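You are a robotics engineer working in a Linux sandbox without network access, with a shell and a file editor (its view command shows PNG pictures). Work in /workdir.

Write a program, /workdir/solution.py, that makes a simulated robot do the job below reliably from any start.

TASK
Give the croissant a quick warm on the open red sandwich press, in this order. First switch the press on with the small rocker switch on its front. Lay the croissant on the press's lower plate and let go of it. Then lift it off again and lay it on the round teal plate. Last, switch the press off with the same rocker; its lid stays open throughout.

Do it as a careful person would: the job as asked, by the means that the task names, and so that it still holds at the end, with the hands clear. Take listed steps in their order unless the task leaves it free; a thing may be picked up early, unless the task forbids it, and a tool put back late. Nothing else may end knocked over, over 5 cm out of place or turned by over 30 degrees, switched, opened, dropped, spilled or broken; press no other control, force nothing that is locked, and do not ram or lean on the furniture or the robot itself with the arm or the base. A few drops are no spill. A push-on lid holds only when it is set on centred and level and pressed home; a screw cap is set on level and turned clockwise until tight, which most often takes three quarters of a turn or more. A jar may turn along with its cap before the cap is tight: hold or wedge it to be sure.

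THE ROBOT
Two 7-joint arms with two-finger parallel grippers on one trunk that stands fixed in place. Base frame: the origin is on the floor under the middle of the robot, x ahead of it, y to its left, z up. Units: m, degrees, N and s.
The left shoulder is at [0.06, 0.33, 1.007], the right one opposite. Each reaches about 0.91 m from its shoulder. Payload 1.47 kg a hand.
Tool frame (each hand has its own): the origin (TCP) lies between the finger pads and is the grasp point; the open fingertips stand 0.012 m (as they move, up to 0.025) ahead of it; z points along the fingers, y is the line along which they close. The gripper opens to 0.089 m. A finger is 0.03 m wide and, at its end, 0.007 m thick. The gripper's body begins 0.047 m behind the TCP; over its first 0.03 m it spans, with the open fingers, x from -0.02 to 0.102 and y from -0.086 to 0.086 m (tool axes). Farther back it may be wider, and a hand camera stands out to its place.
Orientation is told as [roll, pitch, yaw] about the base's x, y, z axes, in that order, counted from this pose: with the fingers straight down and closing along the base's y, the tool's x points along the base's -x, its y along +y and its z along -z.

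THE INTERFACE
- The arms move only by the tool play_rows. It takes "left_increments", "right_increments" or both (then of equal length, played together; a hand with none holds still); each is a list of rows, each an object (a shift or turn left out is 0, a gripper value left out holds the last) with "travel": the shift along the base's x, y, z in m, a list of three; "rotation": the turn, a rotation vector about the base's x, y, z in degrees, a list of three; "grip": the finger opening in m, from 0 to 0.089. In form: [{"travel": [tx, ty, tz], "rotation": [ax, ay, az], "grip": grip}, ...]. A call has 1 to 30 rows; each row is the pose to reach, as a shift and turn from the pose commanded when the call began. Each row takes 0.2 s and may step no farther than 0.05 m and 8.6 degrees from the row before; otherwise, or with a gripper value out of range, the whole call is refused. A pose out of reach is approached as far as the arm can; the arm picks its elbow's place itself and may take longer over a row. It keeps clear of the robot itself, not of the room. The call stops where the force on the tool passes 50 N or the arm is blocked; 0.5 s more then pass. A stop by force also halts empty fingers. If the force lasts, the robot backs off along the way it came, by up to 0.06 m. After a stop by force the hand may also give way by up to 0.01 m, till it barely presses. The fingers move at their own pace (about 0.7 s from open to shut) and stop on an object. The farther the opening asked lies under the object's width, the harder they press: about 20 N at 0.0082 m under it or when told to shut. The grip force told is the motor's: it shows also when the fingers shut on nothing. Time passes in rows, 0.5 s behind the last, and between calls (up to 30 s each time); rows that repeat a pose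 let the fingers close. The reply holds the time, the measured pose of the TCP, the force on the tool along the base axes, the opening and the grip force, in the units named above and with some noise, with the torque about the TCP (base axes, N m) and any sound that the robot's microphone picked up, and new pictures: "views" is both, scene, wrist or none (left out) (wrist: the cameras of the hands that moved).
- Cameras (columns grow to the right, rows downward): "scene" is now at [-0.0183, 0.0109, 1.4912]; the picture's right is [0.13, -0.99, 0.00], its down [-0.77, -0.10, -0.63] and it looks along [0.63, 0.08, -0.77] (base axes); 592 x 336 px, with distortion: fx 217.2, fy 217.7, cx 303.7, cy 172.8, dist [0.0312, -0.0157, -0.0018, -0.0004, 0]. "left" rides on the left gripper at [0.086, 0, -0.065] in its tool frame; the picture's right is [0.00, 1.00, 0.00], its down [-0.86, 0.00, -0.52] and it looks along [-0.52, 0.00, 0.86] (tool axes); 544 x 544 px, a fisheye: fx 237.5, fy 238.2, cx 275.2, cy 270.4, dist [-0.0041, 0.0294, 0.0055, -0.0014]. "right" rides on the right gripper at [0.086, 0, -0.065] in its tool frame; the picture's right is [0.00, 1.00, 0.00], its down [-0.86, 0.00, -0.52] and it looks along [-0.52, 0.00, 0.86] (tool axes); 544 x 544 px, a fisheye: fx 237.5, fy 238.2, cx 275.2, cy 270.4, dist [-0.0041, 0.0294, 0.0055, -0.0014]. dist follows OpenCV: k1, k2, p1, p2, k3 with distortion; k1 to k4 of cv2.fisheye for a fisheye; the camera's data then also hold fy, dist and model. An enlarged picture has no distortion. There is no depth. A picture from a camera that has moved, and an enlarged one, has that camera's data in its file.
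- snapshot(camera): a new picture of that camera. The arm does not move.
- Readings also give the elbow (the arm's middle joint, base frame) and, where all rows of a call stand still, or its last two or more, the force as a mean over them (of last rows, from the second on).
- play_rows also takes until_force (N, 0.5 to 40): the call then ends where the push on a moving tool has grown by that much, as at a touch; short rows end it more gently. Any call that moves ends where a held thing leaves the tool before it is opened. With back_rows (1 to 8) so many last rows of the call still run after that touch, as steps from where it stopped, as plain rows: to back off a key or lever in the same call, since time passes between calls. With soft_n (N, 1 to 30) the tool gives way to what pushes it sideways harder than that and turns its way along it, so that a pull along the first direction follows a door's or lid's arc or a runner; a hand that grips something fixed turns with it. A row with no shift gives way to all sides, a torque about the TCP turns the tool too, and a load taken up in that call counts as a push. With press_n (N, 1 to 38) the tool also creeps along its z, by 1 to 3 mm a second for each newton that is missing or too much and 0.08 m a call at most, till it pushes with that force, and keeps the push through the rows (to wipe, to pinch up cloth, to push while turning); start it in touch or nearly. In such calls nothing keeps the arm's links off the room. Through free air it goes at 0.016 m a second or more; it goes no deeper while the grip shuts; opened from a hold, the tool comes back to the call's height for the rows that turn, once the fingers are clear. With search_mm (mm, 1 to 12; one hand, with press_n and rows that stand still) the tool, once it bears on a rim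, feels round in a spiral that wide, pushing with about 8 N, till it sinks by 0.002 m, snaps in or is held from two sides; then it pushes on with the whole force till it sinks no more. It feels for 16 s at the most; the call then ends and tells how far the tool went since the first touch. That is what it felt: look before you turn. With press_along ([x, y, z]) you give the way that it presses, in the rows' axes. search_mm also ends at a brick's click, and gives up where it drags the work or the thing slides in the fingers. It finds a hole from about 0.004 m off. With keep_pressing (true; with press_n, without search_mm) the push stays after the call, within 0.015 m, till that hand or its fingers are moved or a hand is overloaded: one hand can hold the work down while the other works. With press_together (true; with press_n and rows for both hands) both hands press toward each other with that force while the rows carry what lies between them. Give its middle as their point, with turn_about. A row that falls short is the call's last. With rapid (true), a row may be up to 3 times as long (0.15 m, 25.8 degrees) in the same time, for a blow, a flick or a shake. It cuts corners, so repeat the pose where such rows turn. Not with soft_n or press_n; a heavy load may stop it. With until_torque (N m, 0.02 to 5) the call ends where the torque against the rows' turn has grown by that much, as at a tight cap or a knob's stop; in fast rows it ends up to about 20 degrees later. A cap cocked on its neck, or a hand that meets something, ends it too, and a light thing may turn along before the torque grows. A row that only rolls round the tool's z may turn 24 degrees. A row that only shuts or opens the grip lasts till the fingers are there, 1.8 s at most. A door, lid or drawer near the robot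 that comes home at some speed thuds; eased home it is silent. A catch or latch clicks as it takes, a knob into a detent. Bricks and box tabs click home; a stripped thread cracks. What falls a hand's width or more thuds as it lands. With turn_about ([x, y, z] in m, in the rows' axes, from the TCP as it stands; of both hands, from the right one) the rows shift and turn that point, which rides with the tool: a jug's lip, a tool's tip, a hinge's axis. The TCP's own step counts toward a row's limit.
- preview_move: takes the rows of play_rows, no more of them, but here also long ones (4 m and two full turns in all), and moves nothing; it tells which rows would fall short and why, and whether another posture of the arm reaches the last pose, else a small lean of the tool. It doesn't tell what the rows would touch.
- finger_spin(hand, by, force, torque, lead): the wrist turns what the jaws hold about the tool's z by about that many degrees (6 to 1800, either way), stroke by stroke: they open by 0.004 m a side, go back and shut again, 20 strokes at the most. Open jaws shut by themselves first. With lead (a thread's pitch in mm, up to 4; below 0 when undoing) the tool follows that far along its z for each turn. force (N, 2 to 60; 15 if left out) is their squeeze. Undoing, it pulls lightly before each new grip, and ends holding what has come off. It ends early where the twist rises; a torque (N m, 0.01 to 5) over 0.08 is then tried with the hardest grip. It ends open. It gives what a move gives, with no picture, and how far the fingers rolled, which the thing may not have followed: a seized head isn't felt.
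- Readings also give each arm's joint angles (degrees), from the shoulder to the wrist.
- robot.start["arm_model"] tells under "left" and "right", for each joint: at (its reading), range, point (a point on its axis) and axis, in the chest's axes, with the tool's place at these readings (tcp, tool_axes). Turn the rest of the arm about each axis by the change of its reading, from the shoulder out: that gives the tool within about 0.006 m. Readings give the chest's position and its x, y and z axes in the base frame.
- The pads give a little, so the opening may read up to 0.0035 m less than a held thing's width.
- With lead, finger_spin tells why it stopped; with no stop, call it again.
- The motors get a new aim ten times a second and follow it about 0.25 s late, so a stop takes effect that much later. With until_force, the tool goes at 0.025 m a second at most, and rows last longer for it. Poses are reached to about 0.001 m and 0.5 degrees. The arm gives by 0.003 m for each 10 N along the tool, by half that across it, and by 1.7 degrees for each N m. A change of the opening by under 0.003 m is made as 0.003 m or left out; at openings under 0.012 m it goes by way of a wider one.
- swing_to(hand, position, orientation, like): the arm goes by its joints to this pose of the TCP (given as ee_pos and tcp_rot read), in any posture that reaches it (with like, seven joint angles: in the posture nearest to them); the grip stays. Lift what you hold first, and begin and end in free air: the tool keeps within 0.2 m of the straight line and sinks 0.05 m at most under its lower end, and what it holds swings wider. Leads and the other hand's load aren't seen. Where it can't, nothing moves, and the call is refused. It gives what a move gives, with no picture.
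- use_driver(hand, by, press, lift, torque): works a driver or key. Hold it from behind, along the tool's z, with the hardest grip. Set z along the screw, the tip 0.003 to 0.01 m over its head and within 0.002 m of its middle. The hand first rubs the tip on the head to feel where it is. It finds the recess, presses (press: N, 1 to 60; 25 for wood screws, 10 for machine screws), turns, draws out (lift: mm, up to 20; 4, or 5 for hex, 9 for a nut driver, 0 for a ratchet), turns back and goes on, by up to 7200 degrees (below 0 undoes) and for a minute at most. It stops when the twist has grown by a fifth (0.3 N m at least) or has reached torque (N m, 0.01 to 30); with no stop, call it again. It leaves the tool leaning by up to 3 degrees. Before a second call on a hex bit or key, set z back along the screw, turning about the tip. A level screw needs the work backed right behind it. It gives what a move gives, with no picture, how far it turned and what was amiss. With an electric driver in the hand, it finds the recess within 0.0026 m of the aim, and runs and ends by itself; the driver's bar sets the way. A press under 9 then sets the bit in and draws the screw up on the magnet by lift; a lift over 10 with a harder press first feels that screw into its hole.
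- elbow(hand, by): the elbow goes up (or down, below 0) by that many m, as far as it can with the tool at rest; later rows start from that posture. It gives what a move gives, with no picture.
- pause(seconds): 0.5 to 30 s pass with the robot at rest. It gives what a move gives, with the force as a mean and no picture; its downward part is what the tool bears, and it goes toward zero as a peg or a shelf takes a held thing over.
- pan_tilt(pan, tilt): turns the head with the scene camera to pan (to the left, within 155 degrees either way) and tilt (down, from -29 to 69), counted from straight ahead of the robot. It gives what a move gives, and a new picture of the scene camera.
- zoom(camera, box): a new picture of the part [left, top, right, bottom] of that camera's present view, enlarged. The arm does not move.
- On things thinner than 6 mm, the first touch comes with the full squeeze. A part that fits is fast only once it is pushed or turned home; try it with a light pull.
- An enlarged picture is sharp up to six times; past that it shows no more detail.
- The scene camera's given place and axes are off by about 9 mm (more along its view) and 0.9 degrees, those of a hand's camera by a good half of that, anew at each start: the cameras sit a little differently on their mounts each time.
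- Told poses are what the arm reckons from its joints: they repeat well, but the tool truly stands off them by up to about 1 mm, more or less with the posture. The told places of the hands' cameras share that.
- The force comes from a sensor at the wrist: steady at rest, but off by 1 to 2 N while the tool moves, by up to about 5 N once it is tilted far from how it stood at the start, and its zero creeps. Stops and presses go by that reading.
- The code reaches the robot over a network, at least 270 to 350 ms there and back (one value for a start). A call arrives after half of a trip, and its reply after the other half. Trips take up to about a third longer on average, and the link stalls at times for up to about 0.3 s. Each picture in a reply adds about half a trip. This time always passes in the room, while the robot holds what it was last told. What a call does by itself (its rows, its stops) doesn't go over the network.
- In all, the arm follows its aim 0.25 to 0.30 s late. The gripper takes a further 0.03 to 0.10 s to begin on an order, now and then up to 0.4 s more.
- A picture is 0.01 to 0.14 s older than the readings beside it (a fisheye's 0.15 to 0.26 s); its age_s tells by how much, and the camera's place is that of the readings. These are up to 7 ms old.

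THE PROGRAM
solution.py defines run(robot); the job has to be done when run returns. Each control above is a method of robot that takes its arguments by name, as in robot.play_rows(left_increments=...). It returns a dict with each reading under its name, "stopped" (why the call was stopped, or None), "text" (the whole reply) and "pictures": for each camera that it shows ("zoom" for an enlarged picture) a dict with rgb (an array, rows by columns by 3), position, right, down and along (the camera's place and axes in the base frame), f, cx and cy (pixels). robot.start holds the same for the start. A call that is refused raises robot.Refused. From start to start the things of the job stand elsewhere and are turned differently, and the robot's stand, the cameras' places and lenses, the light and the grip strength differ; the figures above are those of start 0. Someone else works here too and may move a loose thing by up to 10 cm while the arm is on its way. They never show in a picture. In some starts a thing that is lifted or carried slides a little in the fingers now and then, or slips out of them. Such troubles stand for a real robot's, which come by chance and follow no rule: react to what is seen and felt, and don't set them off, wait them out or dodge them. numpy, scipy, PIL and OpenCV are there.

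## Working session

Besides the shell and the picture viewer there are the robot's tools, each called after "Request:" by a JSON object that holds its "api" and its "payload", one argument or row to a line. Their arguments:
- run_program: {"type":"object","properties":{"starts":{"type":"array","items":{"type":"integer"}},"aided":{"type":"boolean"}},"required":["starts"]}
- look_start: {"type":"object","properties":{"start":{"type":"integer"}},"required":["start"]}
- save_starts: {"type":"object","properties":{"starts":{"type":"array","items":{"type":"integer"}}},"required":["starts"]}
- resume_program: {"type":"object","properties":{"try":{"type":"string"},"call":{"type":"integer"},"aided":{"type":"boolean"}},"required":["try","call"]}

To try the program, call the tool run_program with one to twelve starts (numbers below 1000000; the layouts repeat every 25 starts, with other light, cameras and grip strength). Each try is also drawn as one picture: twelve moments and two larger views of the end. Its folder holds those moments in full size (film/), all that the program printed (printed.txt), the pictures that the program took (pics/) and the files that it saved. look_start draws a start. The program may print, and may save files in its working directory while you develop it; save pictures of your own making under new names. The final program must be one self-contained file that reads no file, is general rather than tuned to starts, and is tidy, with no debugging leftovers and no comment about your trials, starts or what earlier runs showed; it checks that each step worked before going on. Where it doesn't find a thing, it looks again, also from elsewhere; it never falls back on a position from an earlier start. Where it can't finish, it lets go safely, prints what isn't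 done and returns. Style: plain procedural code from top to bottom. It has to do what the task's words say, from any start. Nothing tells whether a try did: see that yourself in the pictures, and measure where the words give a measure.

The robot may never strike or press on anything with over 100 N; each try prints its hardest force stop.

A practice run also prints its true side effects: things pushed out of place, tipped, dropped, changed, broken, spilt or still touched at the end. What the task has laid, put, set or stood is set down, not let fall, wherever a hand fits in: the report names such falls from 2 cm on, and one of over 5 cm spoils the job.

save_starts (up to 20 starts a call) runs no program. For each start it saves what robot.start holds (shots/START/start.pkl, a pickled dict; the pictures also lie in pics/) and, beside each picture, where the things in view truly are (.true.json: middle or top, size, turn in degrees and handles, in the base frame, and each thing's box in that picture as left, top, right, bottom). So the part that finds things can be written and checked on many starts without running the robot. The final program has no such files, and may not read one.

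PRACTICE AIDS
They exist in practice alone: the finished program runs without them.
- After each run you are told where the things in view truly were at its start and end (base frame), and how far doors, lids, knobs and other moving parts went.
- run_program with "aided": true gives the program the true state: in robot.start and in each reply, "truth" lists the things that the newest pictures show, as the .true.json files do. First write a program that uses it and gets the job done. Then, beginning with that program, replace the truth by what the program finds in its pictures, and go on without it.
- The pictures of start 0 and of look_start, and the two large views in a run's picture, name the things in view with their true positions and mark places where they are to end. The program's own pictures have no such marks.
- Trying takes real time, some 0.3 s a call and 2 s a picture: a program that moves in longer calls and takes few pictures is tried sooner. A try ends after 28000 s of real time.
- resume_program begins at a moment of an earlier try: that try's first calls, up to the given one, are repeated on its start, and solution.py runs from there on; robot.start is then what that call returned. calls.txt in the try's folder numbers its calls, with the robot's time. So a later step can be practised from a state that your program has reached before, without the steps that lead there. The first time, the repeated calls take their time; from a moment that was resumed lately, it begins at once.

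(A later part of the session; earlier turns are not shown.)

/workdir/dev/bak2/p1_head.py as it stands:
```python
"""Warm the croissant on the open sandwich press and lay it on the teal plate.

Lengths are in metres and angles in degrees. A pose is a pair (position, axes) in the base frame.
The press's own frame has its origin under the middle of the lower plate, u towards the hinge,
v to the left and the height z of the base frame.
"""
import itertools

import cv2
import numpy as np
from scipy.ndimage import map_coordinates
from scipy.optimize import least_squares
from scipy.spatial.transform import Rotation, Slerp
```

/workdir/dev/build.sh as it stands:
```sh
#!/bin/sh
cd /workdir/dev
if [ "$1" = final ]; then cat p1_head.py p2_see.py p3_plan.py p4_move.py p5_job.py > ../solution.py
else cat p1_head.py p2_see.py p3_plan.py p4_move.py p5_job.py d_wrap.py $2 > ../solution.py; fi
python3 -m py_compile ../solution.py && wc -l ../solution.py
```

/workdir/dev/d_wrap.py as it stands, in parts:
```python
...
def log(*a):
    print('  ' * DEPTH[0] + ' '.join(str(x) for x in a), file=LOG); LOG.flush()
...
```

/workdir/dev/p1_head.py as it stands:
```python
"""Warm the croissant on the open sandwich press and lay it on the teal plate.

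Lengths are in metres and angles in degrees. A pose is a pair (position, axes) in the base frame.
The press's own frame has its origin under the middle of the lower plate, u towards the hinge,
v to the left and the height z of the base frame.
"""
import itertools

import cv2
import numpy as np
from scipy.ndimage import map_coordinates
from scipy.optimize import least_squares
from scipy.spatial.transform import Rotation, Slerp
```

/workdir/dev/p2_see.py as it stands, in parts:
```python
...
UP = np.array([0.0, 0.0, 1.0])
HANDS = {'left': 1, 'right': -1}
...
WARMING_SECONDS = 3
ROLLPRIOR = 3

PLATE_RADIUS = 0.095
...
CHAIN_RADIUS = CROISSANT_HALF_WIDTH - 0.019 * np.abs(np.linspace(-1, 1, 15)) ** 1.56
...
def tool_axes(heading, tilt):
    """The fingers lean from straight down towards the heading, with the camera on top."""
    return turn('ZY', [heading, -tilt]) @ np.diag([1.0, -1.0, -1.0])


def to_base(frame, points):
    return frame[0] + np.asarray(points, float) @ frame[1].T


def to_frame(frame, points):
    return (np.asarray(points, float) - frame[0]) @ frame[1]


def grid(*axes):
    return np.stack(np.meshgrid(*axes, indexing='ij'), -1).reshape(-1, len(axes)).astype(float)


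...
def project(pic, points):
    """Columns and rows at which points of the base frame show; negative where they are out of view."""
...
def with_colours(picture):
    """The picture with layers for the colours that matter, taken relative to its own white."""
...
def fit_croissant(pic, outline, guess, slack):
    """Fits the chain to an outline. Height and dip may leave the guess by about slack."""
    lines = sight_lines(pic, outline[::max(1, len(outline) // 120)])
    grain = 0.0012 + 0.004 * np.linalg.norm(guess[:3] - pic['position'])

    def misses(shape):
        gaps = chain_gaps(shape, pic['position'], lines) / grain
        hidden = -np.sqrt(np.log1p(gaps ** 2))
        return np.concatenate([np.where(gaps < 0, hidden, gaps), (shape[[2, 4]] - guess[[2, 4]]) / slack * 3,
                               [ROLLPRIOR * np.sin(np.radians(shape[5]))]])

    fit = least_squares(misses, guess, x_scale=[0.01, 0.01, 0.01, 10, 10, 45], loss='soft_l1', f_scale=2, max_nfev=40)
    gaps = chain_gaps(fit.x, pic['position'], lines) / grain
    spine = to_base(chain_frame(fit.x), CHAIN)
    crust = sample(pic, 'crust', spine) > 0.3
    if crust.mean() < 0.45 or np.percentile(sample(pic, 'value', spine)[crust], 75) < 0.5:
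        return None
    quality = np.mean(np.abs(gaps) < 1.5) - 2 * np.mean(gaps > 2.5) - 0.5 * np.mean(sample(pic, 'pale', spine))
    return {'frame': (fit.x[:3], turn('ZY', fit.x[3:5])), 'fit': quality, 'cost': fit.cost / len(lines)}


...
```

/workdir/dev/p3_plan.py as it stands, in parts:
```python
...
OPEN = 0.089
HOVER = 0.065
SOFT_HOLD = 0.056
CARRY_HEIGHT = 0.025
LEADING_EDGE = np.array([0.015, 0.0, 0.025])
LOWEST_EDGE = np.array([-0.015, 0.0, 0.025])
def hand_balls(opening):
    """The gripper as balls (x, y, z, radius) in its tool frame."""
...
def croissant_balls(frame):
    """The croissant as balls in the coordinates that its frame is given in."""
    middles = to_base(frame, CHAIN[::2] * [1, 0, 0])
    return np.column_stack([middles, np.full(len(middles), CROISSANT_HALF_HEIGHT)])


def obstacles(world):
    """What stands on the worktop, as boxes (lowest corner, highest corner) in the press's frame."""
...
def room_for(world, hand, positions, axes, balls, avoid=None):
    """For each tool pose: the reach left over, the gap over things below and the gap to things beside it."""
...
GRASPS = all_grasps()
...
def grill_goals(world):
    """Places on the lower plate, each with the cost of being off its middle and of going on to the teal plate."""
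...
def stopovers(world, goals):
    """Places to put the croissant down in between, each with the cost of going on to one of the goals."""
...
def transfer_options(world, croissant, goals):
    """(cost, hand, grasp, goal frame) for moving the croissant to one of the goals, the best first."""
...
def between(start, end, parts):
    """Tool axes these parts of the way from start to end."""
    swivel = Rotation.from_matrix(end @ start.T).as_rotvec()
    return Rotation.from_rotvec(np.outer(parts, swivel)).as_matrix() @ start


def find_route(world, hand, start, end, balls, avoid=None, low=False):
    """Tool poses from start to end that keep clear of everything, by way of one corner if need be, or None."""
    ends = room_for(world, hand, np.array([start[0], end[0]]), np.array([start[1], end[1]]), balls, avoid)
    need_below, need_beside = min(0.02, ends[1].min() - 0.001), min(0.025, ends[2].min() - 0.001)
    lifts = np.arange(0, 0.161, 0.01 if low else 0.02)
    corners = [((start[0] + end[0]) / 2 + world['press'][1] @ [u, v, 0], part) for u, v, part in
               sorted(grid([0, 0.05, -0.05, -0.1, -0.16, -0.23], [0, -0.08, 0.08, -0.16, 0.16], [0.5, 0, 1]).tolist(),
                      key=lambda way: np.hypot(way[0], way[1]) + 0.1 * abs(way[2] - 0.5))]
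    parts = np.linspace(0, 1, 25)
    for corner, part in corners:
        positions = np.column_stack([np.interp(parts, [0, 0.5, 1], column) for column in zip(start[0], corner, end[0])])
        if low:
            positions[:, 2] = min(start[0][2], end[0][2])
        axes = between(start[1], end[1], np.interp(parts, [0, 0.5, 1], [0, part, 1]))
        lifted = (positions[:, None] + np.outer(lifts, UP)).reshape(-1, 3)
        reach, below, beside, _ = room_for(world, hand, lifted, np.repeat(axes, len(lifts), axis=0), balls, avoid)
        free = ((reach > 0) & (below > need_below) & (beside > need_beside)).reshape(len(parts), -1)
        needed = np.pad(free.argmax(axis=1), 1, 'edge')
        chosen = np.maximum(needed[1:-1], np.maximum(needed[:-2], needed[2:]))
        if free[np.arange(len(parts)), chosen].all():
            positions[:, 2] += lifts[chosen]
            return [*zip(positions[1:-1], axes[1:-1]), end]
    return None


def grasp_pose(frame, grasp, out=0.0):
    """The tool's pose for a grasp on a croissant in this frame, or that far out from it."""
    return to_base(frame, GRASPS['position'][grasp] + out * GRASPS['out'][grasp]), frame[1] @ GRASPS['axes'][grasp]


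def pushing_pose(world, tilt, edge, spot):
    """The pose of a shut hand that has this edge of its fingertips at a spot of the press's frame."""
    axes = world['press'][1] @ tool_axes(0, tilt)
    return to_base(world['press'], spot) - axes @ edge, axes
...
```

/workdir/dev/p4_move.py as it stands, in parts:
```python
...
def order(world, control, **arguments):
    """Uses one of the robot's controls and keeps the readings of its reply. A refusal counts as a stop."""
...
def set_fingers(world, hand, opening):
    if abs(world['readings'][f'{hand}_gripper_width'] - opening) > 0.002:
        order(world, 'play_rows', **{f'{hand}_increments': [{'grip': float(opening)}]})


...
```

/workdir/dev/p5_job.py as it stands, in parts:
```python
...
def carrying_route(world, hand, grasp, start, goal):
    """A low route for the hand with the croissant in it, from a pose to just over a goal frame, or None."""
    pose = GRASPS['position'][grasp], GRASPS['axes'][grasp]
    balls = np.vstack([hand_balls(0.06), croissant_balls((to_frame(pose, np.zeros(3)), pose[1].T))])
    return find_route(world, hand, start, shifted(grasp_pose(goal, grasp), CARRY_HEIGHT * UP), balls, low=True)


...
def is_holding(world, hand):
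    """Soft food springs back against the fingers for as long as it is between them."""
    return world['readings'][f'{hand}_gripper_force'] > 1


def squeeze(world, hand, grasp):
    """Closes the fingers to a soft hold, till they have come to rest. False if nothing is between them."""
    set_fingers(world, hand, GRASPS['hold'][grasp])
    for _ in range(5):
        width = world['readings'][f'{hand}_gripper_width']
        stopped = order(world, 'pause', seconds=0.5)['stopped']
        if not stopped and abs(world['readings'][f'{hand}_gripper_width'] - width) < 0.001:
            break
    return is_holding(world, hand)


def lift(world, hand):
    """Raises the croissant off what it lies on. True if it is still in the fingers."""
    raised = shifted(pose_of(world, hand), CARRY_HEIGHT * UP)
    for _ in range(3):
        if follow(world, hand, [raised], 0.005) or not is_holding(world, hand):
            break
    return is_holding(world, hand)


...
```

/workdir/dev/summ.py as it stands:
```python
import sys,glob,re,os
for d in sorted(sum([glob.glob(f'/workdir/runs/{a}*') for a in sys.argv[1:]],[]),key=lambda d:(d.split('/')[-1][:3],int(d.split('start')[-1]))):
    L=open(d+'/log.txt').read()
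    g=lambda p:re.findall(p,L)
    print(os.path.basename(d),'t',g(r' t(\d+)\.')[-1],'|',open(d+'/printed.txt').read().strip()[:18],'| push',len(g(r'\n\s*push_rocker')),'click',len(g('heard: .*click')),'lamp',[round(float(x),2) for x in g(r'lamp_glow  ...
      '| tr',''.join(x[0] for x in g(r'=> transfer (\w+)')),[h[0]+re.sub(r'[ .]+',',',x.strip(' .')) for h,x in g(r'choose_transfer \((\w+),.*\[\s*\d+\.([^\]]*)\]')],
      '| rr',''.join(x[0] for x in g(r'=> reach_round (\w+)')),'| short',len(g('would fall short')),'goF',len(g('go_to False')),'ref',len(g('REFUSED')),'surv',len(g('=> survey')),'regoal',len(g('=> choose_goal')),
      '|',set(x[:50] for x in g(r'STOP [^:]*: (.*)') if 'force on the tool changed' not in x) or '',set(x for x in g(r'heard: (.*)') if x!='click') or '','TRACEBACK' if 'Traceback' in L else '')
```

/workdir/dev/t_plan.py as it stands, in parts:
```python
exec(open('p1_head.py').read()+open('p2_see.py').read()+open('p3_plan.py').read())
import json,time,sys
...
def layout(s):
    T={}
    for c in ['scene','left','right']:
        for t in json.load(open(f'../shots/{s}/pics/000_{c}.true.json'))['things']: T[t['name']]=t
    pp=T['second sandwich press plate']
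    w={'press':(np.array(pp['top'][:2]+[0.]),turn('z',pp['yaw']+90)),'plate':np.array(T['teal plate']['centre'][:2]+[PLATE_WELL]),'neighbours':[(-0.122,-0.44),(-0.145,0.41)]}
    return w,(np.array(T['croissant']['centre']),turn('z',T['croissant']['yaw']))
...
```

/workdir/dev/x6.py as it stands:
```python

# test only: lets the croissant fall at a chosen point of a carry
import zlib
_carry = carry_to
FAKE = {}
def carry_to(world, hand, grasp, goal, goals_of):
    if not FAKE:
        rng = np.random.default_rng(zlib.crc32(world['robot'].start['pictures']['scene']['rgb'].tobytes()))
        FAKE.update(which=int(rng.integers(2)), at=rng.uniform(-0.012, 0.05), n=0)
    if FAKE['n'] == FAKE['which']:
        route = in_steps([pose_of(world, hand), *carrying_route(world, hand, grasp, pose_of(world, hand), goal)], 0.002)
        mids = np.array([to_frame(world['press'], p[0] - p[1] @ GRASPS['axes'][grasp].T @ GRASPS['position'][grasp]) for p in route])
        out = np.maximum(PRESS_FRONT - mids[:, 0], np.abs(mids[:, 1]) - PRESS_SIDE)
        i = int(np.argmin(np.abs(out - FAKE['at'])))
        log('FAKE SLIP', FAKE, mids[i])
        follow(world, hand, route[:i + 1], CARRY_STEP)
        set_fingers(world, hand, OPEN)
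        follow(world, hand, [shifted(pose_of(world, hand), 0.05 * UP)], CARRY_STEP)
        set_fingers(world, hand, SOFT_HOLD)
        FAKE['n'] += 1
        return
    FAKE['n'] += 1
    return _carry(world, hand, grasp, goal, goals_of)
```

```bash
cd /workdir/dev; python3 - <<'E'
def rep(a,b):
    global s
    assert s.count(a)==1,a
    s=s.replace(a,b)
s=open('p2_see.py').read()
rep("ROLLPRIOR = 3\n","")
rep("ROLLPRIOR * np.sin","10 * np.sin")
rep('"""Fits the chain to an outline. Height and dip may leave the guess by about slack."""','"""Fits the chain to an outline. Height and dip may leave the guess by about slack; in doubt it lies on its base."""')
open('p2_see.py','w').write(s)
s=open('p3_plan.py').read()
a=s.index('def find_route'); b=s.index('def grasp_pose')
s=s[:a]+'''def find_route(world, hand, start, end, balls, avoid=None, low=False):
    """Tool poses from start to end that keep clear of everything, by way of one corner if need be, or None.

    Narrow gaps are allowed only near an end that has them too.
    """
    end_positions, end_axes = map(np.array, zip(start, end))
    _, end_below, end_beside, _ = room_for(world, hand, end_positions, end_axes, balls, avoid)
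    lifts = np.arange(0, 0.161, 0.01 if low else 0.02)
    corners = [((start[0] + end[0]) / 2 + world['press'][1] @ [u, v, 0], part) for u, v, part in
               sorted(grid([0, 0.05, -0.05, -0.1, -0.16, -0.23], [0, -0.08, 0.08, -0.16, 0.16], [0.5, 0, 1]).tolist(),
                      key=lambda way: np.hypot(way[0], way[1]) + 0.1 * abs(way[2] - 0.5))]
    parts = np.linspace(0, 1, 25)
    for corner, part in corners:
        positions = np.column_stack([np.interp(parts, [0, 0.5, 1], column) for column in zip(start[0], corner, end[0])])
        widening = 0.2 * np.linalg.norm(positions[:, None] - end_positions, axis=2) - 0.001
        need_below = np.clip((end_below + widening).min(axis=1), 0.01, 0.02)
        need_beside = np.minimum((np.maximum(end_beside, -0.01) + widening).min(axis=1), 0.025)
        if low:
            positions[:, 2] = min(start[0][2], end[0][2])
        axes = between(start[1], end[1], np.interp(parts, [0, 0.5, 1], [0, part, 1]))
        lifted = (positions[:, None] + np.outer(lifts, UP)).reshape(-1, 3)
        room = room_for(world, hand, lifted, np.repeat(axes, len(lifts), axis=0), balls, avoid)
        reach, below, beside, _ = (measure.reshape(len(parts), -1) for measure in room)
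        free = (reach > 0) & (below > need_below[:, None]) & (beside > need_beside[:, None])
        needed = np.pad(free.argmax(axis=1), 1, 'edge')
        chosen = np.maximum(needed[1:-1], np.maximum(needed[:-2], needed[2:]))
        if free[np.arange(len(parts)), chosen].all():
            positions[:, 2] += lifts[chosen]
            return [*zip(positions, axes), end]
    return None


'''+s[b:]
open('p3_plan.py','w').write(s)
s=open('p5_job.py').read()
a=s.index('def squeeze'); b=s.index('def lift')
s=s[:a]+'''def settled_grip(world, hand):
    """The grip force once the fingers have come to rest."""
    for _ in range(5):
        width = world['readings'][f'{hand}_gripper_width']
        stopped = order(world, 'pause', seconds=0.5)['stopped']
        if not stopped and abs(world['readings'][f'{hand}_gripper_width'] - width) < 0.001:
            break
    return world['readings'][f'{hand}_gripper_force']


def squeeze(world, hand, grasp):
    """Closes the fingers to a soft hold, and a little more while that is slack. False if nothing is between them."""
    for tighter in (0, 0.003, 0.006):
        set_fingers(world, hand, GRASPS['hold'][grasp] - tighter)
        if settled_grip(world, hand) > SLACK_GRIP:
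            break
    return is_holding(world, hand)


'''+s[b:]
open('p5_job.py','w').write(s)
s=open('p3_plan.py').read()
rep("SOFT_HOLD = 0.056\n","SOFT_HOLD = 0.056\nSLACK_GRIP = 1.7\n")
open('p3_plan.py','w').write(s)
E
grep -h -B0 "pause" ../runs/01[89]*/log.txt | awk 'NF>5{print $6}' | sort -n | uniq -c | tr '\n' ' '
cat > t_route.py <<'E'
# offline: plans for displaced croissants, with the true clearance of each carrying route
exec(open('t_plan.py').read().split("if __name__")[0])
exec(open('p5_job.py').read().split('def choose_transfer')[0])
rng=np.random.default_rng(int(sys.argv[2]))
def free(w,c,m=0.0):
    b=croissant_balls(c); b[:,3]=CHAIN_RADIUS[::2]; p=to_frame(w['press'],b[:,:3])
    for lo,hi in [([-0.118,-0.148],[0.3,0.148]),([-0.122,-2],[1,-0.44]),([0.21,-2],[1,2])]:
        g=np.linalg.norm(np.maximum(np.maximum(np.array(lo)-p[:,:2],p[:,:2]-hi),0),axis=1)
        if (g<b[:,3]+m).any(): return False
    return p[:,0].min()>-0.35
tot=0; res={}
for s in range(25):
    w,c=layout(s); gg=grill_goals(w); out=[]; n=0; wg=None
    while n<int(sys.argv[1]):
        a=rng.uniform(0,2*np.pi); r=rng.uniform(0.05,0.1)*(n>0); c2=(c[0]+[r*np.cos(a),r*np.sin(a),0],c[1])
        if n and not free(w,c2,0.005): continue
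        n+=1; w['croissant']=c2; tag='NONE'
        for name in 'DW':
            if name=='W': wg=wg or stopovers(w,gg)
            for k,(_,h,g,goal) in enumerate(transfer_options(w,c2,gg if name=='D' else wg)[:25]):
                park=np.array([0.38,0.42*HANDS[h],1.22]),tool_axes(-5*HANDS[h],45)
                ap=find_route(w,h,park,grasp_pose(c2,g,HOVER),hand_balls(OPEN),c2)
                A=grasp_pose(c2,g); ca=carrying_route(w,h,g,(A[0]+CARRY_HEIGHT*UP,A[1]),goal)
                if ap and ca:
                    L=sum(np.linalg.norm(p[0]-q[0]) for p,q in zip(ca,ca[1:])); tag=name+('' if k==0 else '+')
                    out.append(f"{tag}{k or ''}:{L:.2f}/{max(p[0][2] for p in ca):.2f}"); break
            if tag!='NONE': break
        if tag=='NONE': out.append(f"NONE{(to_frame(w['press'],c2[0])[:2]*1000).astype(int)}")
        res[tag]=res.get(tag,0)+1
    print(s,*out)
print(res)
E
export OMP_NUM_THREADS=1 OPENBLAS_NUM_THREADS=1; time python3 t_route.py 6 0
```

```text
      1 2.6       2 2.8       2 2.9       2 3.0       2 3.2       4 3.3       4 3.4       2 3.6       6 3.7       5 3.8       4 3.9       5 4.0       1 4.1       1 4.3       2 4.4       1 4.9       1 5.3       1 5.9 Traceback (most recent call last):
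  File "/workdir/dev/t_route.py", line 23, in <module>
    A=grasp_pose(c2,g); ca=carrying_route(w,h,g,(A[0]+CARRY_HEIGHT*UP,A[1]),goal)
                           ~~~~~~~~~~~~~~^^^^^^^^^^^^^^^^^^^^^^^^^^^^^^^^^^^^^^^^
  File "<string>", line 9, in carrying_route
NameError: name 'shifted' is not defined

real	0m0.675s
user	0m0.579s
sys	0m0.087s
```

```bash
cd /workdir/dev; sed -i "s|^exec(open('p5_job.py')|exec(open('p4_move.py').read()); exec(open('p5_job.py')|" t_route.py; export OMP_NUM_THREADS=1 OPENBLAS_NUM_THREADS=1; time python3 t_route.py 6 0
```

```text
0 D:0.39/1.02 D:0.35/1.02 D:0.43/1.02 D:0.48/1.02 D:0.41/1.02 D:0.40/1.02
1 D:0.37/1.02 D:0.37/1.02 D:0.37/1.02 D:0.41/1.02 D:0.39/1.02 D:0.41/1.02
2 D:0.45/1.02 D:0.45/1.02 D:0.50/1.02 D:0.51/1.02 D:0.37/1.02 D:0.37/1.02
3 D:0.34/1.02 D:0.35/1.02 D:0.33/1.02 D:0.39/1.02 D:0.30/1.02 D:0.36/1.02
4 D:0.30/1.02 D:0.32/1.02 D:0.23/1.02 D:0.32/1.02 D:0.40/1.02 D:0.34/1.02
5 D:0.40/1.02 D:0.35/1.02 D:0.48/1.02 D:0.38/1.02 D:0.42/1.02 D:0.36/1.02
6 D:0.39/1.02 D:0.41/1.02 D:0.33/1.02 D:0.40/1.02 D:0.37/1.02 NONE[-118 -397]
7 D:0.40/1.02 D:0.41/1.02 D:0.43/1.02 D:0.38/1.02 D:0.39/1.02 D:0.35/1.02
8 D:0.62/1.02 D:0.60/1.02 D:0.46/1.02 D:0.59/1.02 D:0.51/1.02 D:0.52/1.02
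9 D:0.38/1.02 D:0.31/1.02 D:0.35/1.02 D:0.37/1.02 D:0.40/1.02 D:0.40/1.02
10 D:0.53/1.02 D:0.67/1.02 D:0.45/1.02 D:0.48/1.02 D:0.48/1.02 D:0.62/1.02
11 D:0.38/1.02 D:0.38/1.02 D:0.30/1.02 D:0.42/1.02 D:0.32/1.02 D:0.33/1.02
12 D:0.56/1.02 D:0.62/1.02 D:0.52/1.02 D:0.61/1.02 D:0.62/1.02 D:0.49/1.02
13 D:0.36/1.02 NONE[  85 -285] D:0.40/1.02 NONE[  73 -298] D:0.33/1.02 D:0.35/1.02
14 D:0.40/1.02 D:0.32/1.02 D:0.45/1.02 D:0.31/1.02 D:0.54/1.02 D:0.35/1.02
15 D:0.42/1.02 D:0.39/1.02 D:0.46/1.02 D:0.44/1.02 D:0.51/1.02 D:0.46/1.02
16 D:0.34/1.02 D:0.34/1.02 D:0.39/1.02 D:0.35/1.02 D:0.40/1.02 D:0.23/1.02
17 D:0.32/1.02 D:0.33/1.02 D:0.37/1.02 D:0.29/1.02 D:0.28/1.02 D:0.27/1.02
18 D:0.40/1.02 D:0.41/1.02 D:0.31/1.02 D:0.48/1.02 D:0.40/1.02 D:0.33/1.02
19 D:0.38/1.02 D:0.37/1.02 NONE[ 129 -288] NONE[  95 -225] D:0.44/1.02 D:0.39/1.02
20 D:0.47/1.02 D:0.36/1.02 D:0.50/1.02 D:0.59/1.02 D:0.36/1.02 D:0.43/1.02
21 D:0.29/1.02 D:0.27/1.02 D:0.36/1.02 D:0.46/1.02 D:0.37/1.02 D:0.30/1.02
22 D:0.29/1.02 D:0.33/1.02 D:0.23/1.02 D:0.37/1.02 D:0.19/1.02 D:0.36/1.02
23 D:0.63/1.02 D:0.58/1.02 D:0.62/1.02 D:0.57/1.02 D:0.50/1.02 D:0.65/1.02
24 D:0.32/1.02 D:0.36/1.02 D:0.23/1.02 D:0.32/1.02 D:0.37/1.02 D:0.31/1.02
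{'D': 145, 'NONE': 5}
real	0m14.470s
user	0m13.930s
sys	0m0.532s
```

```bash
cd /workdir/dev; ./build.sh dev x6.py
```

```text
1199 ../solution.py
```

Request:
{"api": "run_program", "payload": {
  "starts": [202,203,205,206],
  "aided": true
}}

```text
start 202: the program ran to its end; ended at 233 s after 112 calls; force stops 0; side effects: none; picture: runs/024_start202/film.png
truly, at the start (base frame, m): sandwich press switch middle [0.699, -0.16, 0.928], turned to -7.0 degrees (shut -7.0, open 7.0); croissant middle [0.595, -0.414, 0.927], turned 10.0 degrees; second sandwich press plate top [0.819, -0.05, 0.958], turned -90.0 degrees; teal plate middle [0.796, 0.243, 0.908], turned -99.0 degrees
truly, at the end (base frame, m): sandwich press switch middle [0.699, -0.16, 0.928], turned to -7.0 degrees (shut -7.0, open 7.0); croissant middle [0.795, 0.238, 0.935], turned 11.0 degrees; second sandwich press plate top [0.819, -0.05, 0.958], turned -90.0 degrees; teal plate middle [0.796, 0.243, 0.908], turned -99.0 degrees; toaster browning dial middle [0.671, 0.42, 0.938], turned to 100.0 degrees (shut 0.0, open 250.0); toaster cancel button middle [0.675, 0.48, 0.938], slid to -0.0 (shut 0.0, open 0.002); mini oven door middle [0.697, -0.661, 1.043], turned to -0.0 degrees (shut 0.0, open 88.0); toaster lever middle [0.781, 0.45, 1.026], slid to -0.0 (shut 0.0, open 0.076)
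truly, parts that move: sandwich press switch turns from -7 (shut) to 7 (open) degrees: -7 at the start, -7 to 7 on the way, -7 at the end; toaster browning dial turns from 0 (shut) to 250 (open) degrees: 100 at the start, 100 to 100 on the way, 100 at the end; toaster cancel button slides from 0 (shut) to 2 (open) mm: -0 at the start, -0 to -0 on the way, -0 at the end; toaster lever slides from 0 (shut) to 76 (open) mm: -0 at the start, -0 to -0 on the way, -0 at the end; mini oven door turns from 0 (shut) to 88 (open) degrees: -0 at the start, -0 to -0 on the way, -0 at the end; sandwich press plate turns from 0 (shut) to 100 (open) degrees: 100 at the start, 100 to 100 on the way, 100 at the end; utensil drawer slides from 0 (shut) to 420 (open) mm: 0 at the start, 0 to 0 on the way, 0 at the end; napkin drawer slides from 0 (shut) to 420 (open) mm: -0 at the start, -0 to -0 on the way, -0 at the end
The croissant was warmed and lies on the teal plate; the press is off.

start 203: the program ran to its end; ended at 350 s after 189 calls; force stops 0; side effects: none; picture: runs/024_start203/film.png
truly, at the start (base frame, m): sandwich press switch middle [0.699, -0.16, 0.928], turned to -7.0 degrees (shut -7.0, open 7.0); croissant middle [0.606, -0.274, 0.927], turned 58.0 degrees; second sandwich press plate top [0.819, -0.05, 0.958], turned -90.0 degrees; teal plate middle [0.676, 0.249, 0.908], turned 94.0 degrees
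truly, at the end (base frame, m): sandwich press switch middle [0.699, -0.16, 0.928], turned to -7.0 degrees (shut -7.0, open 7.0); croissant middle [0.71, 0.153, 0.932], turned 6.0 degrees; second sandwich press plate top [0.819, -0.05, 0.958], turned -90.0 degrees; teal plate middle [0.673, 0.272, 0.908], turned 96.0 degrees; toaster browning dial middle [0.672, 0.42, 0.938], turned to 100.0 degrees (shut 0.0, open 250.0); toaster cancel button middle [0.675, 0.48, 0.938], slid to -0.0 (shut 0.0, open 0.002); mini oven door middle [0.697, -0.661, 1.043], turned to -0.0 degrees (shut 0.0, open 88.0); toaster lever middle [0.781, 0.45, 1.026], slid to -0.0 (shut 0.0, open 0.076)
truly, parts that move: sandwich press switch turns from -7 (shut) to 7 (open) degrees: -7 at the start, -7 to 7 on the way, -7 at the end; toaster browning dial turns from 0 (shut) to 250 (open) degrees: 100 at the start, 100 to 100 on the way, 100 at the end; toaster cancel button slides from 0 (shut) to 2 (open) mm: -0 at the start, -0 to -0 on the way, -0 at the end; toaster lever slides from 0 (shut) to 76 (open) mm: -0 at the start, -0 to -0 on the way, -0 at the end; mini oven door turns from 0 (shut) to 88 (open) degrees: -0 at the start, -0 to -0 on the way, -0 at the end; sandwich press plate turns from 0 (shut) to 100 (open) degrees: 100 at the start, 100 to 100 on the way, 100 at the end; napkin drawer slides from 0 (shut) to 420 (open) mm: -0 at the start, -0 to -0 on the way, -0 at the end
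Not done: laying the croissant on the teal plate.

start 205: the program ran to its end; ended at 218 s after 111 calls; force stops 0; side effects: none; picture: runs/024_start205/film.png
truly, at the start (base frame, m): sandwich press switch middle [0.643, 0.346, 0.928], turned to -7.0 degrees (shut -7.0, open 7.0); croissant middle [0.755, 0.147, 0.927], turned 79.0 degrees; second sandwich press plate top [0.65, 0.508, 0.958], turned -45.0 degrees; teal plate middle [0.438, 0.705, 0.908], turned 46.0 degrees; toaster browning dial middle [0.213, 0.736, 0.938], turned to 100.0 degrees (shut 0.0, open 250.0); toaster lever middle [0.269, 0.835, 1.026], slid to -0.0 (shut 0.0, open 0.076); sandwich press middle [0.662, 0.52, 0.934], turned -45.0 degrees; toaster middle [0.291, 0.857, 0.995], turned -45.0 degrees; toaster cancel button middle [0.173, 0.781, 0.938], slid to -0.0 (shut 0.0, open 0.002); sandwich press plate middle [0.777, 0.636, 1.106], turned to 100.0 degrees (shut 0.0, open 100.0)
truly, at the end (base frame, m): sandwich press switch middle [0.643, 0.346, 0.928], turned to -7.0 degrees (shut -7.0, open 7.0); croissant middle [0.441, 0.704, 0.933], turned -120.0 degrees; second sandwich press plate top [0.65, 0.508, 0.958], turned -45.0 degrees; teal plate middle [0.438, 0.705, 0.908], turned 46.0 degrees; sandwich press middle [0.662, 0.52, 0.934], turned -45.0 degrees
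truly, parts that move: sandwich press switch turns from -7 (shut) to 7 (open) degrees: -7 at the start, -7 to 7 on the way, -7 at the end; toaster browning dial turns from 0 (shut) to 250 (open) degrees: 100 at the start, 100 to 100 on the way, 100 at the end; toaster lever slides from 0 (shut) to 76 (open) mm: -0 at the start, -0 to -0 on the way, -0 at the end; toaster cancel button slides from 0 (shut) to 2 (open) mm: -0 at the start, -0 to -0 on the way, -0 at the end; sandwich press plate turns from 0 (shut) to 100 (open) degrees: 100 at the start, 100 to 100 on the way, 100 at the end; mini oven door turns from 0 (shut) to 88 (open) degrees: -0 at the start, -0 to -0 on the way, -0 at the end; utensil drawer slides from 0 (shut) to 420 (open) mm: 0 at the start, 0 to 0 on the way, 0 at the end; napkin drawer slides from 0 (shut) to 420 (open) mm: -0 at the start, -0 to -0 on the way, -0 at the end
The croissant was warmed and lies on the teal plate; the press is off.

start 206: the program ran to its end; ended at 223 s after 137 calls; force stops 0; side effects: none; picture: runs/024_start206/film.png
truly, at the start (base frame, m): sandwich press switch middle [0.699, -0.16, 0.928], turned to -7.0 degrees (shut -7.0, open 7.0); croissant middle [0.739, -0.414, 0.927], turned 15.0 degrees; second sandwich press plate top [0.819, -0.05, 0.958], turned -90.0 degrees; teal plate middle [0.784, 0.242, 0.908], turned 87.0 degrees
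truly, at the end (base frame, m): sandwich press switch middle [0.699, -0.16, 0.928], turned to -7.0 degrees (shut -7.0, open 7.0); croissant middle [0.739, -0.414, 0.927], turned 15.0 degrees; second sandwich press plate top [0.819, -0.05, 0.958], turned -90.0 degrees; teal plate middle [0.784, 0.242, 0.908], turned 87.0 degrees; toaster browning dial middle [0.671, 0.42, 0.938], turned to 100.0 degrees (shut 0.0, open 250.0); toaster cancel button middle [0.675, 0.48, 0.938], slid to -0.0 (shut 0.0, open 0.002); mini oven door middle [0.697, -0.661, 1.043], turned to -0.0 degrees (shut 0.0, open 88.0); toaster lever middle [0.781, 0.45, 1.026], slid to -0.0 (shut 0.0, open 0.076)
truly, parts that move: sandwich press switch turns from -7 (shut) to 7 (open) degrees: -7 at the start, -7 to 7 on the way, -7 at the end; toaster browning dial turns from 0 (shut) to 250 (open) degrees: 100 at the start, 100 to 100 on the way, 100 at the end; toaster cancel button slides from 0 (shut) to 2 (open) mm: -0 at the start, -0 to -0 on the way, -0 at the end; toaster lever slides from 0 (shut) to 76 (open) mm: -0 at the start, -0 to -0 on the way, -0 at the end; mini oven door turns from 0 (shut) to 88 (open) degrees: -0 at the start, -0 to -0 on the way, -0 at the end; sandwich press plate turns from 0 (shut) to 100 (open) degrees: 100 at the start, 100 to 100 on the way, 100 at the end; utensil drawer slides from 0 (shut) to 420 (open) mm: 0 at the start, 0 to 0 on the way, 0 at the end
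Not done: warming the croissant on the press; laying it on the teal plate.
```

```bash
cd /workdir/dev; cat > lg.sh <<'E'
#!/bin/sh
# lg.sh RUN PATTERN N: compact log from the first match on
f=/workdir/runs/$1/log.txt; n=$(grep -n "$2" $f | head -1| cut -d: -f1)
sed -n "$n,\$p" $f | sed -E 's/ J \[[^]]*\]//; s/STOP stopped in row ([0-9]+) \([a-z ]*\): /STOP \1 /; s/play_rows //; s/ cost:[0-9.]*//' | grep -v "go_to True\|picture\|choose_transfer  (\|=> let_go\|find_again\|camera_shift\|find_plate\|^ *reach_round\|^ *squeeze\|^ *lift\|^ *set_down\|^ *let_go" | cut -c1-190 | sed 's/^ *//' | head -n $3
E
chmod +x lg.sh; python3 summ.py 024; ./lg.sh 024_start206 lay_croissant 45; grep "STOP" ../runs/024_start206/log.txt | grep -o "J.*STOP" | head
```

```text
024_start202 t 233 | The croissant was  | push 2 click 2 lamp [0.3, 0.01] | tr FTT ['r35,0,0', 'r35,0,0', 'l49,0,0'] | rr TTT | short 0 goF 0 ref 0 surv 1 regoal 0 |   
024_start203 t 350 | Not done: laying t | push 2 click 2 lamp [0.28, 0.02] | tr TFFFFFFFFFF ['r42,0,0', 'r49,0,0', 'r55,0,-10', 'l49,10,-20', 'l49,10,-20', 'l49,10,-20', 'l55,0,-20', 'l55,0,-20', 'l55,0,-20'] | rr TTFFFTTFF | short 0 goF 0 ref 0 surv 1 regoal 0 | {'the held thing left the tool; the commanded pose i'}  
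024_start205 t 218 | The croissant was  | push 2 click 2 lamp [0.48, 0.01] | tr FTT ['l15,10,0', 'l0,10,0', 'l35,0,0'] | rr TTT | short 0 goF 0 ref 0 surv 1 regoal 0 |   
024_start206 t 222 | Not done: warming  | push 2 click 2 lamp [0.55, 0.02] | tr FFFFFFFFFF ['r55,-10,-10', 'r55,-10,-10', 'r55,-10,-10', 'r55,-10,-10', 'r55,-10,-10', 'r55,-10,-10', 'r55,-10,-10', 'r55,-10,-10', 'r55,-10,-10', 'r55,-10,-10'] | rr FFFFFFFFFF | short 0 goF 0 ref 0 surv 1 regoal 0 |   
lay_croissant  grill_goals on_grill
transfer  grill_goals
=> choose_transfer (right,466,<[0.7956, -0.0502, 0.985] [170, 0, 0]>) [180.  55. -10. -10.] 
#32 t59.0 right n12 <[0.7058, -0.4021, 0.9957] [19, -53, 163]> F [-0.4, 0.0, 0.4] w 0.0888 0.1 C[32, -16, -69] y15 t0 foot0.9 
find_croissant {frame:<[0.7415, -0.415, 0.9269] [15, 0, 0]> fit:1} ERR [2.5, -1.0, -0.1] 0.5 
#34 t63.5 right n9 <[0.7155, -0.4098, 0.9735] [19, -54, 163]> F [-0.1, 0.2, 0.0] w 0.0888 0.0 C[23, -7, -46] y15 t0 foot0.9 
track_croissant {frame:<[0.7412, -0.4149, 0.9268] [-164, 0, 0]> fit:1} ERR [2.2, -0.9, -0.2] 0.6 
#36 t67.4 right n14 <[0.7215, -0.411, 0.9585] [20, -54, 162]> F [-0.2, 0.4, 0.1] w 0.0888 0.1 C[17, -5, -31] y15 t0 foot0.9 STOP 13 the force on the tool changed by as much as was aske
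=> reach_round False  
#37 t69.5 right n6 <[0.7054, -0.4031, 0.9952] [19, -53, 163]> F [-0.3, -0.1, 0.5] w 0.0888 0.1 C[32, -15, -68] y15 t0 foot0.9 
find_croissant {frame:<[0.7418, -0.415, 0.9269] [-165, 0, 0]> fit:1} ERR [2.8, -1.0, -0.1] 0.5 
=> transfer False  (1.6s)
transfer  grill_goals
=> choose_transfer (right,466,<[0.7956, -0.0502, 0.985] [170, 0, 0]>) [180.  55. -10. -10.] 
#41 t72.5 right n1 <[0.7063, -0.4061, 0.9962] [19, -54, 164]> F [-0.2, 0.6, -0.4] w 0.0888 0.0 C[31, -12, -69] y15 t0 foot0.9 
find_croissant {frame:<[0.7414, -0.4152, 0.9269] [-165, 0, 0]> fit:1} ERR [2.4, -1.2, -0.1] 0.4 
#43 t76.3 right n9 <[0.7161, -0.4092, 0.9732] [20, -54, 163]> F [-0.5, 0.2, 0.3] w 0.0888 0.0 C[22, -8, -46] y15 t0 foot0.9 
track_croissant {frame:<[0.7412, -0.415, 0.9268] [-164, 0, 0]> fit:0.9918} ERR [2.2, -1.0, -0.2] 0.6 
#45 t80.3 right n14 <[0.7212, -0.4106, 0.958] [20, -53, 163]> F [-1.3, 0.8, 0.0] w 0.0888 0.1 C[17, -6, -31] y15 t0 foot0.9 STOP 13 the force on the tool changed by as much as was aske
=> reach_round False  
#46 t82.6 right n6 <[0.7056, -0.4075, 0.9967] [19, -54, 164]> F [-0.1, -0.1, 0.4] w 0.0888 0.0 C[32, -11, -70] y15 t0 foot0.9 
find_croissant {frame:<[0.7415, -0.4149, 0.9269] [16, 0, 0]> fit:1} ERR [2.5, -0.9, -0.1] 0.6 
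=> transfer False  (1.7s)
transfer  grill_goals
=> choose_transfer (right,466,<[0.7956, -0.0502, 0.985] [170, 0, 0]>) [180.  55. -10. -10.] 
#50 t85.5 right n1 <[0.7069, -0.4062, 0.9955] [19, -54, 164]> F [-0.4, 0.7, -0.2] w 0.0888 0.1 C[31, -12, -68] y15 t0 foot0.9 
find_croissant {frame:<[0.7416, -0.4149, 0.9269] [-165, 0, 0]> fit:1} ERR [2.6, -0.9, -0.1] 0.5 
#52 t89.4 right n9 <[0.7153, -0.4084, 0.9732] [19, -54, 163]> F [0.1, 0.6, -0.2] w 0.0888 0.1 C[23, -8, -46] y15 t0 foot0.9 
track_croissant {frame:<[0.7413, -0.4152, 0.9268] [-165, 0, 0]> fit:0.9917} ERR [2.3, -1.2, -0.2] 0.5 
#54 t93.5 right n14 <[0.7214, -0.4108, 0.9581] [20, -54, 163]> F [-1.1, 1.0, 0.3] w 0.0888 0.0 C[17, -5, -31] y15 t0 foot0.9 STOP 13 the force on the tool changed by as much as was ask
=> reach_round False  
#55 t95.5 right n6 <[0.7062, -0.4074, 0.9949] [19, -54, 164]> F [-0.4, 0.6, -0.5] w 0.0888 0.0 C[32, -11, -68] y15 t0 foot0.9 
find_croissant {frame:<[0.7414, -0.4155, 0.9269] [15, 0, 0]> fit:0.9929} ERR [2.4, -1.5, -0.1] 0.4 
=> transfer False  (1.6s)
transfer  grill_goals
=> choose_transfer (right,466,<[0.7956, -0.0502, 0.985] [170, 0, 0]>) [180.  55. -10. -10.] 
#59 t98.5 right n1 <[0.7064, -0.4058, 0.9962] [19, -54, 164]> F [-0.6, 0.3, 0.3] w 0.0888 0.1 C[31, -12, -69] y15 t0 foot0.9 
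find_croissant {frame:<[0.7417, -0.4151, 0.9269] [15, 0, 0]> fit:1} ERR [2.7, -1.1, -0.1] 0.4 
#61 t102.4 right n9 <[0.7158, -0.4099, 0.9737] [20, -54, 163]> F [-0.3, 0.4, 0.0] w 0.0888 0.0 C[22, -7, -47] y15 t0 foot0.9 
track_croissant {frame:<[0.7412, -0.415, 0.9268] [-164, 0, 0]> fit:0.9917} ERR [2.2, -1.0, -0.2] 0.5 
#63 t106.2 right n14 <[0.721, -0.4111, 0.9594] [20, -54, 163]> F [-0.8, 0.6, 0.0] w 0.0888 0.1 C[17, -5, -32] y15 t0 foot0.9 STOP 12 the force on the tool changed by as much as was ask
=> reach_round False  
#64 t108.0 right n5 <[0.7068, -0.4054, 0.9961] [19, -54, 164]> F [-0.6, 0.6, 0.2] w 0.0888 0.1 C[31, -13, -69] y15 t0 foot0.9 
find_croissant {frame:<[0.7415, -0.4158, 0.9269] [-165, 0, 0]> fit:1} ERR [2.5, -1.8, -0.1] 0.5 
=> transfer False  (1.6s)
J [-51, 30, 41, 103, -122, 1, 88, 199, -447, 1242] C[17, -5, -31] y15 t0 foot0.9 STOP
J [-50, 29, 40, 104, -119, 0, 85, 200, -445, 1243] C[17, -6, -31] y15 t0 foot0.9 STOP
J [-52, 30, 42, 104, -122, 1, 87, 199, -450, 1241] C[17, -5, -31] y15 t0 foot0.9 STOP
J [-51, 29, 40, 104, -120, 1, 85, 199, -447, 1243] C[17, -5, -32] y15 t0 foot0.9 STOP
J [-51, 30, 41, 104, -120, 1, 85, 198, -448, 1243] C[18, -5, -33] y15 t0 foot0.9 STOP
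J [-52, 30, 42, 104, -121, 1, 86, 199, -451, 1241] C[18, -5, -31] y15 t0 foot0.9 STOP
J [-52, 30, 42, 104, -121, 1, 86, 199, -451, 1241] C[17, -6, -31] y15 t0 foot0.9 STOP
J [-51, 29, 41, 104, -119, 1, 84, 198, -448, 1243] C[18, -5, -33] y15 t0 foot0.9 STOP
J [-52, 30, 42, 104, -121, 2, 85, 199, -452, 1240] C[16, -6, -29] y15 t0 foot0.9 STOP
J [-53, 30, 43, 104, -121, 2, 86, 198, -452, 1241] C[18, -5, -32] y15 t0 foot0.9 STOP
```

```bash
cd /workdir/dev; cat t_view.py; ls ../runs/024_start206/film; python3 summ.py 018_start6; python3 - <<'E'
exec(open('t_plan.py').read().split("if __name__")[0])
w,c=layout(6); w['neighbours']=[(-0.118,-0.452)]
R=Rotation.from_euler('ZYX',[20,-54,163],degrees=True).as_matrix(); p=np.array([0.7213,-0.411,0.958])
b=hand_balls(OPEN); P=p+b[:,:3]@R.T
for q,r,t in zip(P,b[:,3],b):
    if q[1]-r<-0.46: print(t.round(3),q.round(3),r)
print(obstacles(w)); print(room_for(w,'right',p[None],R[None],b))
import json
for t in json.load(open('../shots/6/pics/000_scene.true.json'))['things']: print({k:v for k,v in t.items() if k!='box'})
E
```

```text
exec(open('p1_head.py').read()+open('p2_see.py').read())
import pickle,sys
from mont import mont
D={d['n']:d for d in pickle.load(open(f'../runs/{sys.argv[1]}/data.pkl','rb'))}
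ims=[]
for n in map(int,sys.argv[2:]):
    d=D[n]; pic=with_colours(d['pic'])
    im=pic['rgb'][:,:,::-1].copy()
    for o in outlines(pic,'crust',60): im[o[:,1],o[:,0]]=(0,255,0)
    for o in outlines(pic,'teal',80): im[o[:,1],o[:,0]]=(255,0,255)
    cv2.putText(im,str(n),(5,25),0,0.9,(0,255,255),2)
    ims.append(im); print(n,d['truth'].get('croissant'))
mont(ims,'/tmp/m.png',3)
00_0s.png
01_15s.png
02_26s.png
03_46s.png
04_67s.png
05_86s.png
06_98s.png
07_121s.png
08_144s.png
09_172s.png
10_192s.png
11_223s.png
018_start6 t 193 | The croissant was  | push 2 click 2 lamp [0.27, 0.02] | tr TT ['r55,-10,-20', 'l49,0,0'] | rr TT | short 0 goF 0 ref 0 surv 1 regoal 0 |   
[-0.012  0.048  0.009  0.004] [ 0.727 -0.46   0.952] 0.0035
[ 0.008  0.052 -0.006  0.007] [ 0.726 -0.46   0.977] 0.007
[-0.008  0.052 -0.006  0.007] [ 0.717 -0.463  0.964] 0.007
[ 0.     0.052 -0.03   0.014] [ 0.702 -0.462  0.984] 0.014
[ 0.     0.074 -0.065  0.012] [ 0.675 -0.483  1.007] 0.012
[ 0.012  0.04  -0.058  0.014] [ 0.684 -0.447  1.007] 0.014
[-0.01   0.04  -0.058  0.014] [ 0.672 -0.452  0.989] 0.014
[ 0.     0.02  -0.095  0.034] [ 0.645 -0.43   1.015] 0.034
[ 0.     0.014 -0.135  0.037] [ 0.611 -0.423  1.036] 0.037
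[[[-0.1185 -0.153   0.    ]
  [ 0.2     0.153   0.958 ]]

 [[ 0.1    -0.16    0.    ]
  [ 0.3     0.16    1.3   ]]

 [[ 0.21   -2.      0.    ]
  [ 1.      2.      2.    ]]

 [[-0.126  -2.      0.    ]
  [ 1.     -0.444   1.2   ]]

 [[-0.178  -2.      1.1   ]
  [ 1.     -0.444   1.18  ]]

 [[-0.125   0.202   0.    ]
  [ 0.055   0.382   0.911 ]]]
(array([0.22197708]), array([0.03216955]), array([0.00864106]), array([14.86296445]))
{'name': 'sandwich press switch', 'centre': [0.699, -0.16, 0.928], 'handles': [[0.697, -0.16, 0.921]], 'moves': 'turns', 'axis': [0.0, -1.0, 0.0], 'pivot': [0.701, -0.16, 0.928], 'now': -7.0, 'shut_open': [-7.0, 7.0]}
{'name': 'croissant', 'centre': [0.739, -0.414, 0.927], 'size': [0.14, 0.066, 0.054], 'yaw': 15.0, 'tilt': 0, 'foot_top_z': [0.9, 0.954]}
{'name': 'second sandwich press plate', 'top': [0.819, -0.05, 0.958], 'size': [0.25, 0.179], 'yaw': -90.0}
{'name': 'teal plate', 'centre': [0.784, 0.242, 0.908], 'size': [0.19, 0.19, 0.016], 'yaw': 87.0, 'tilt': 0, 'foot_top_z': [0.9, 0.916]}
```

```bash
cd /workdir/dev; python3 - <<'E'
import cv2,numpy as np,pickle
a=cv2.imread('../runs/024_start206/film/04_67s.png'); print(a.shape)
D={d['n']:d for d in pickle.load(open('../runs/024_start206/data.pkl','rb'))}
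print([(n,d['cam']) for n,d in D.items()][:14])
h,w=a.shape[:2]
a=cv2.resize(a[int(h*.2):int(h*.75),int(w*.55):],None,fx=3.5,fy=3.5,interpolation=cv2.INTER_CUBIC)
b=D[35]['pic']['rgb'][:,:,::-1]; b=cv2.resize(b,(a.shape[0],a.shape[0]))
cv2.imwrite('/tmp/m.png',np.hstack([a,b]))
E
```

```text
(400, 640, 3)
[(3, 'left'), (4, 'right'), (5, 'scene'), (8, 'left'), (14, 'right'), (17, 'right'), (29, 'right'), (33, 'right'), (35, 'right'), (38, 'right'), (42, 'right'), (44, 'right'), (47, 'right'), (51, 'right')]
```

View /tmp/m.png

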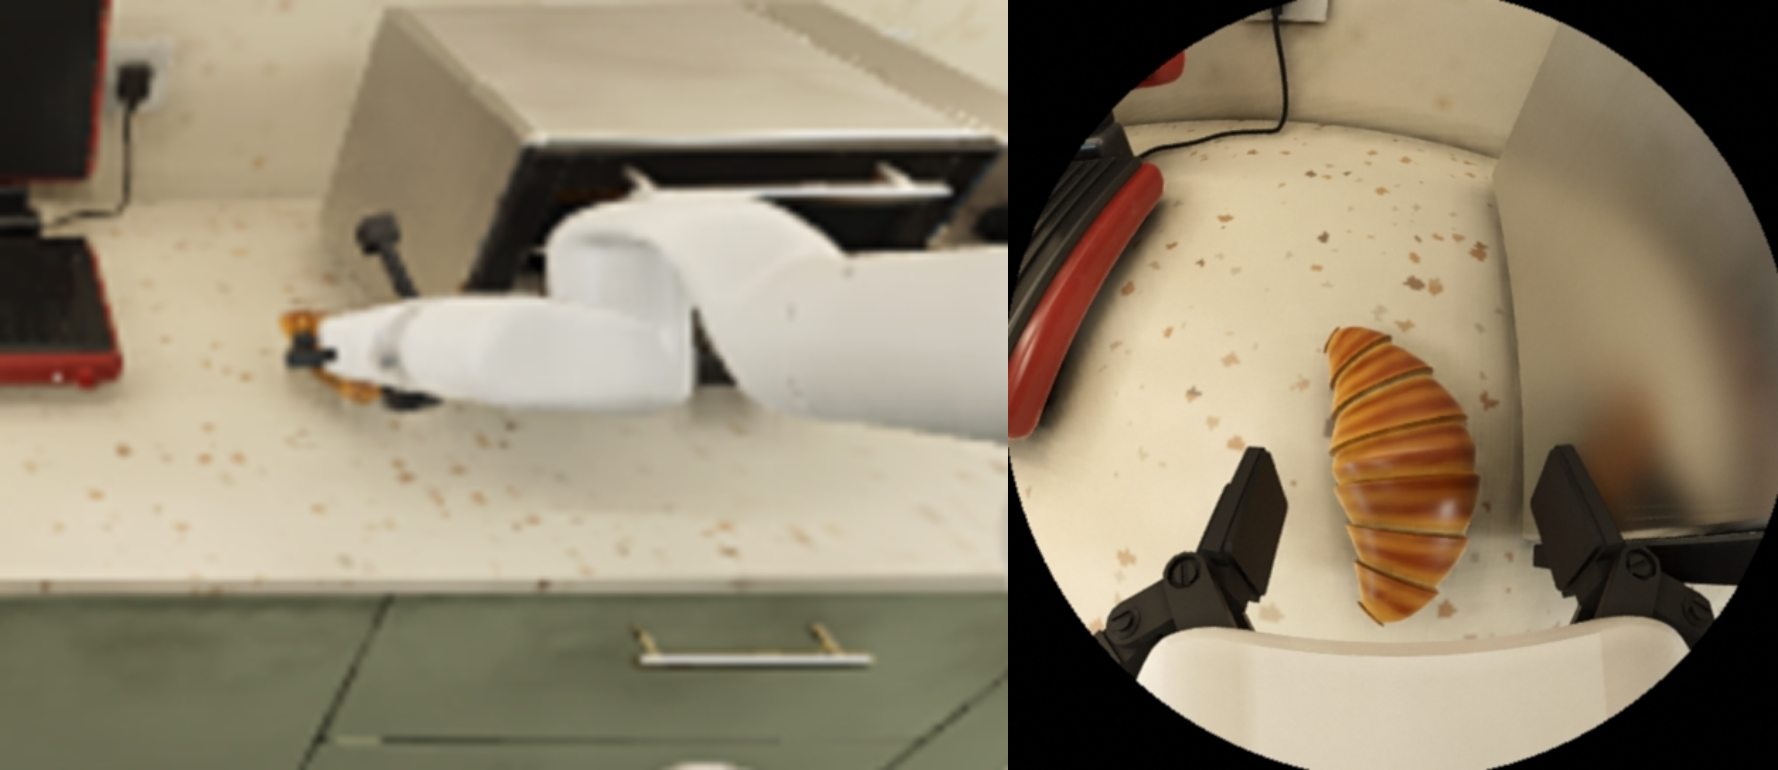

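```bash
cd /workdir/dev; python3 - <<'E'
exec(open('p1_head.py').read()+open('p2_see.py').read()+open('p3_plan.py').read())
import pickle
D={d['n']:d for d in pickle.load(open('../runs/024_start202/data.pkl','rb'))}
d=[d for d in D.values() if 'reach_round' in d['stack']][1]
pic=with_colours(d['pic']); pic['position']=pic['position']+d['pose'][1]@d['world']['camera_shift'][d['cam']]
ims=[]
for x in (0.012,0.0):
    zs=np.arange(0.03,-0.1,-0.00025); ys=np.arange(-0.11,0.11,0.00025)
    P=to_base(d['pose'],grid(zs,ys,[x])[:,::-1]); c,r=project(pic,P)
    im=cv2.remap(pic['rgb'][:,:,::-1].copy(),c.reshape(len(zs),-1).astype(np.float32),r.reshape(len(zs),-1).astype(np.float32),cv2.INTER_CUBIC)
    im=(255*(im/255.)**0.6).astype(np.uint8)
    for b in hand_balls(OPEN)[:11]:
        cv2.circle(im,(int((b[1]+0.11)*4000),int((0.03-b[2])*4000)),int(b[3]*4000),(0,255,0),1)
    ims.append(im)
cv2.imwrite('/tmp/m.png',np.hstack(ims))
E
```

```text
(no output)
```

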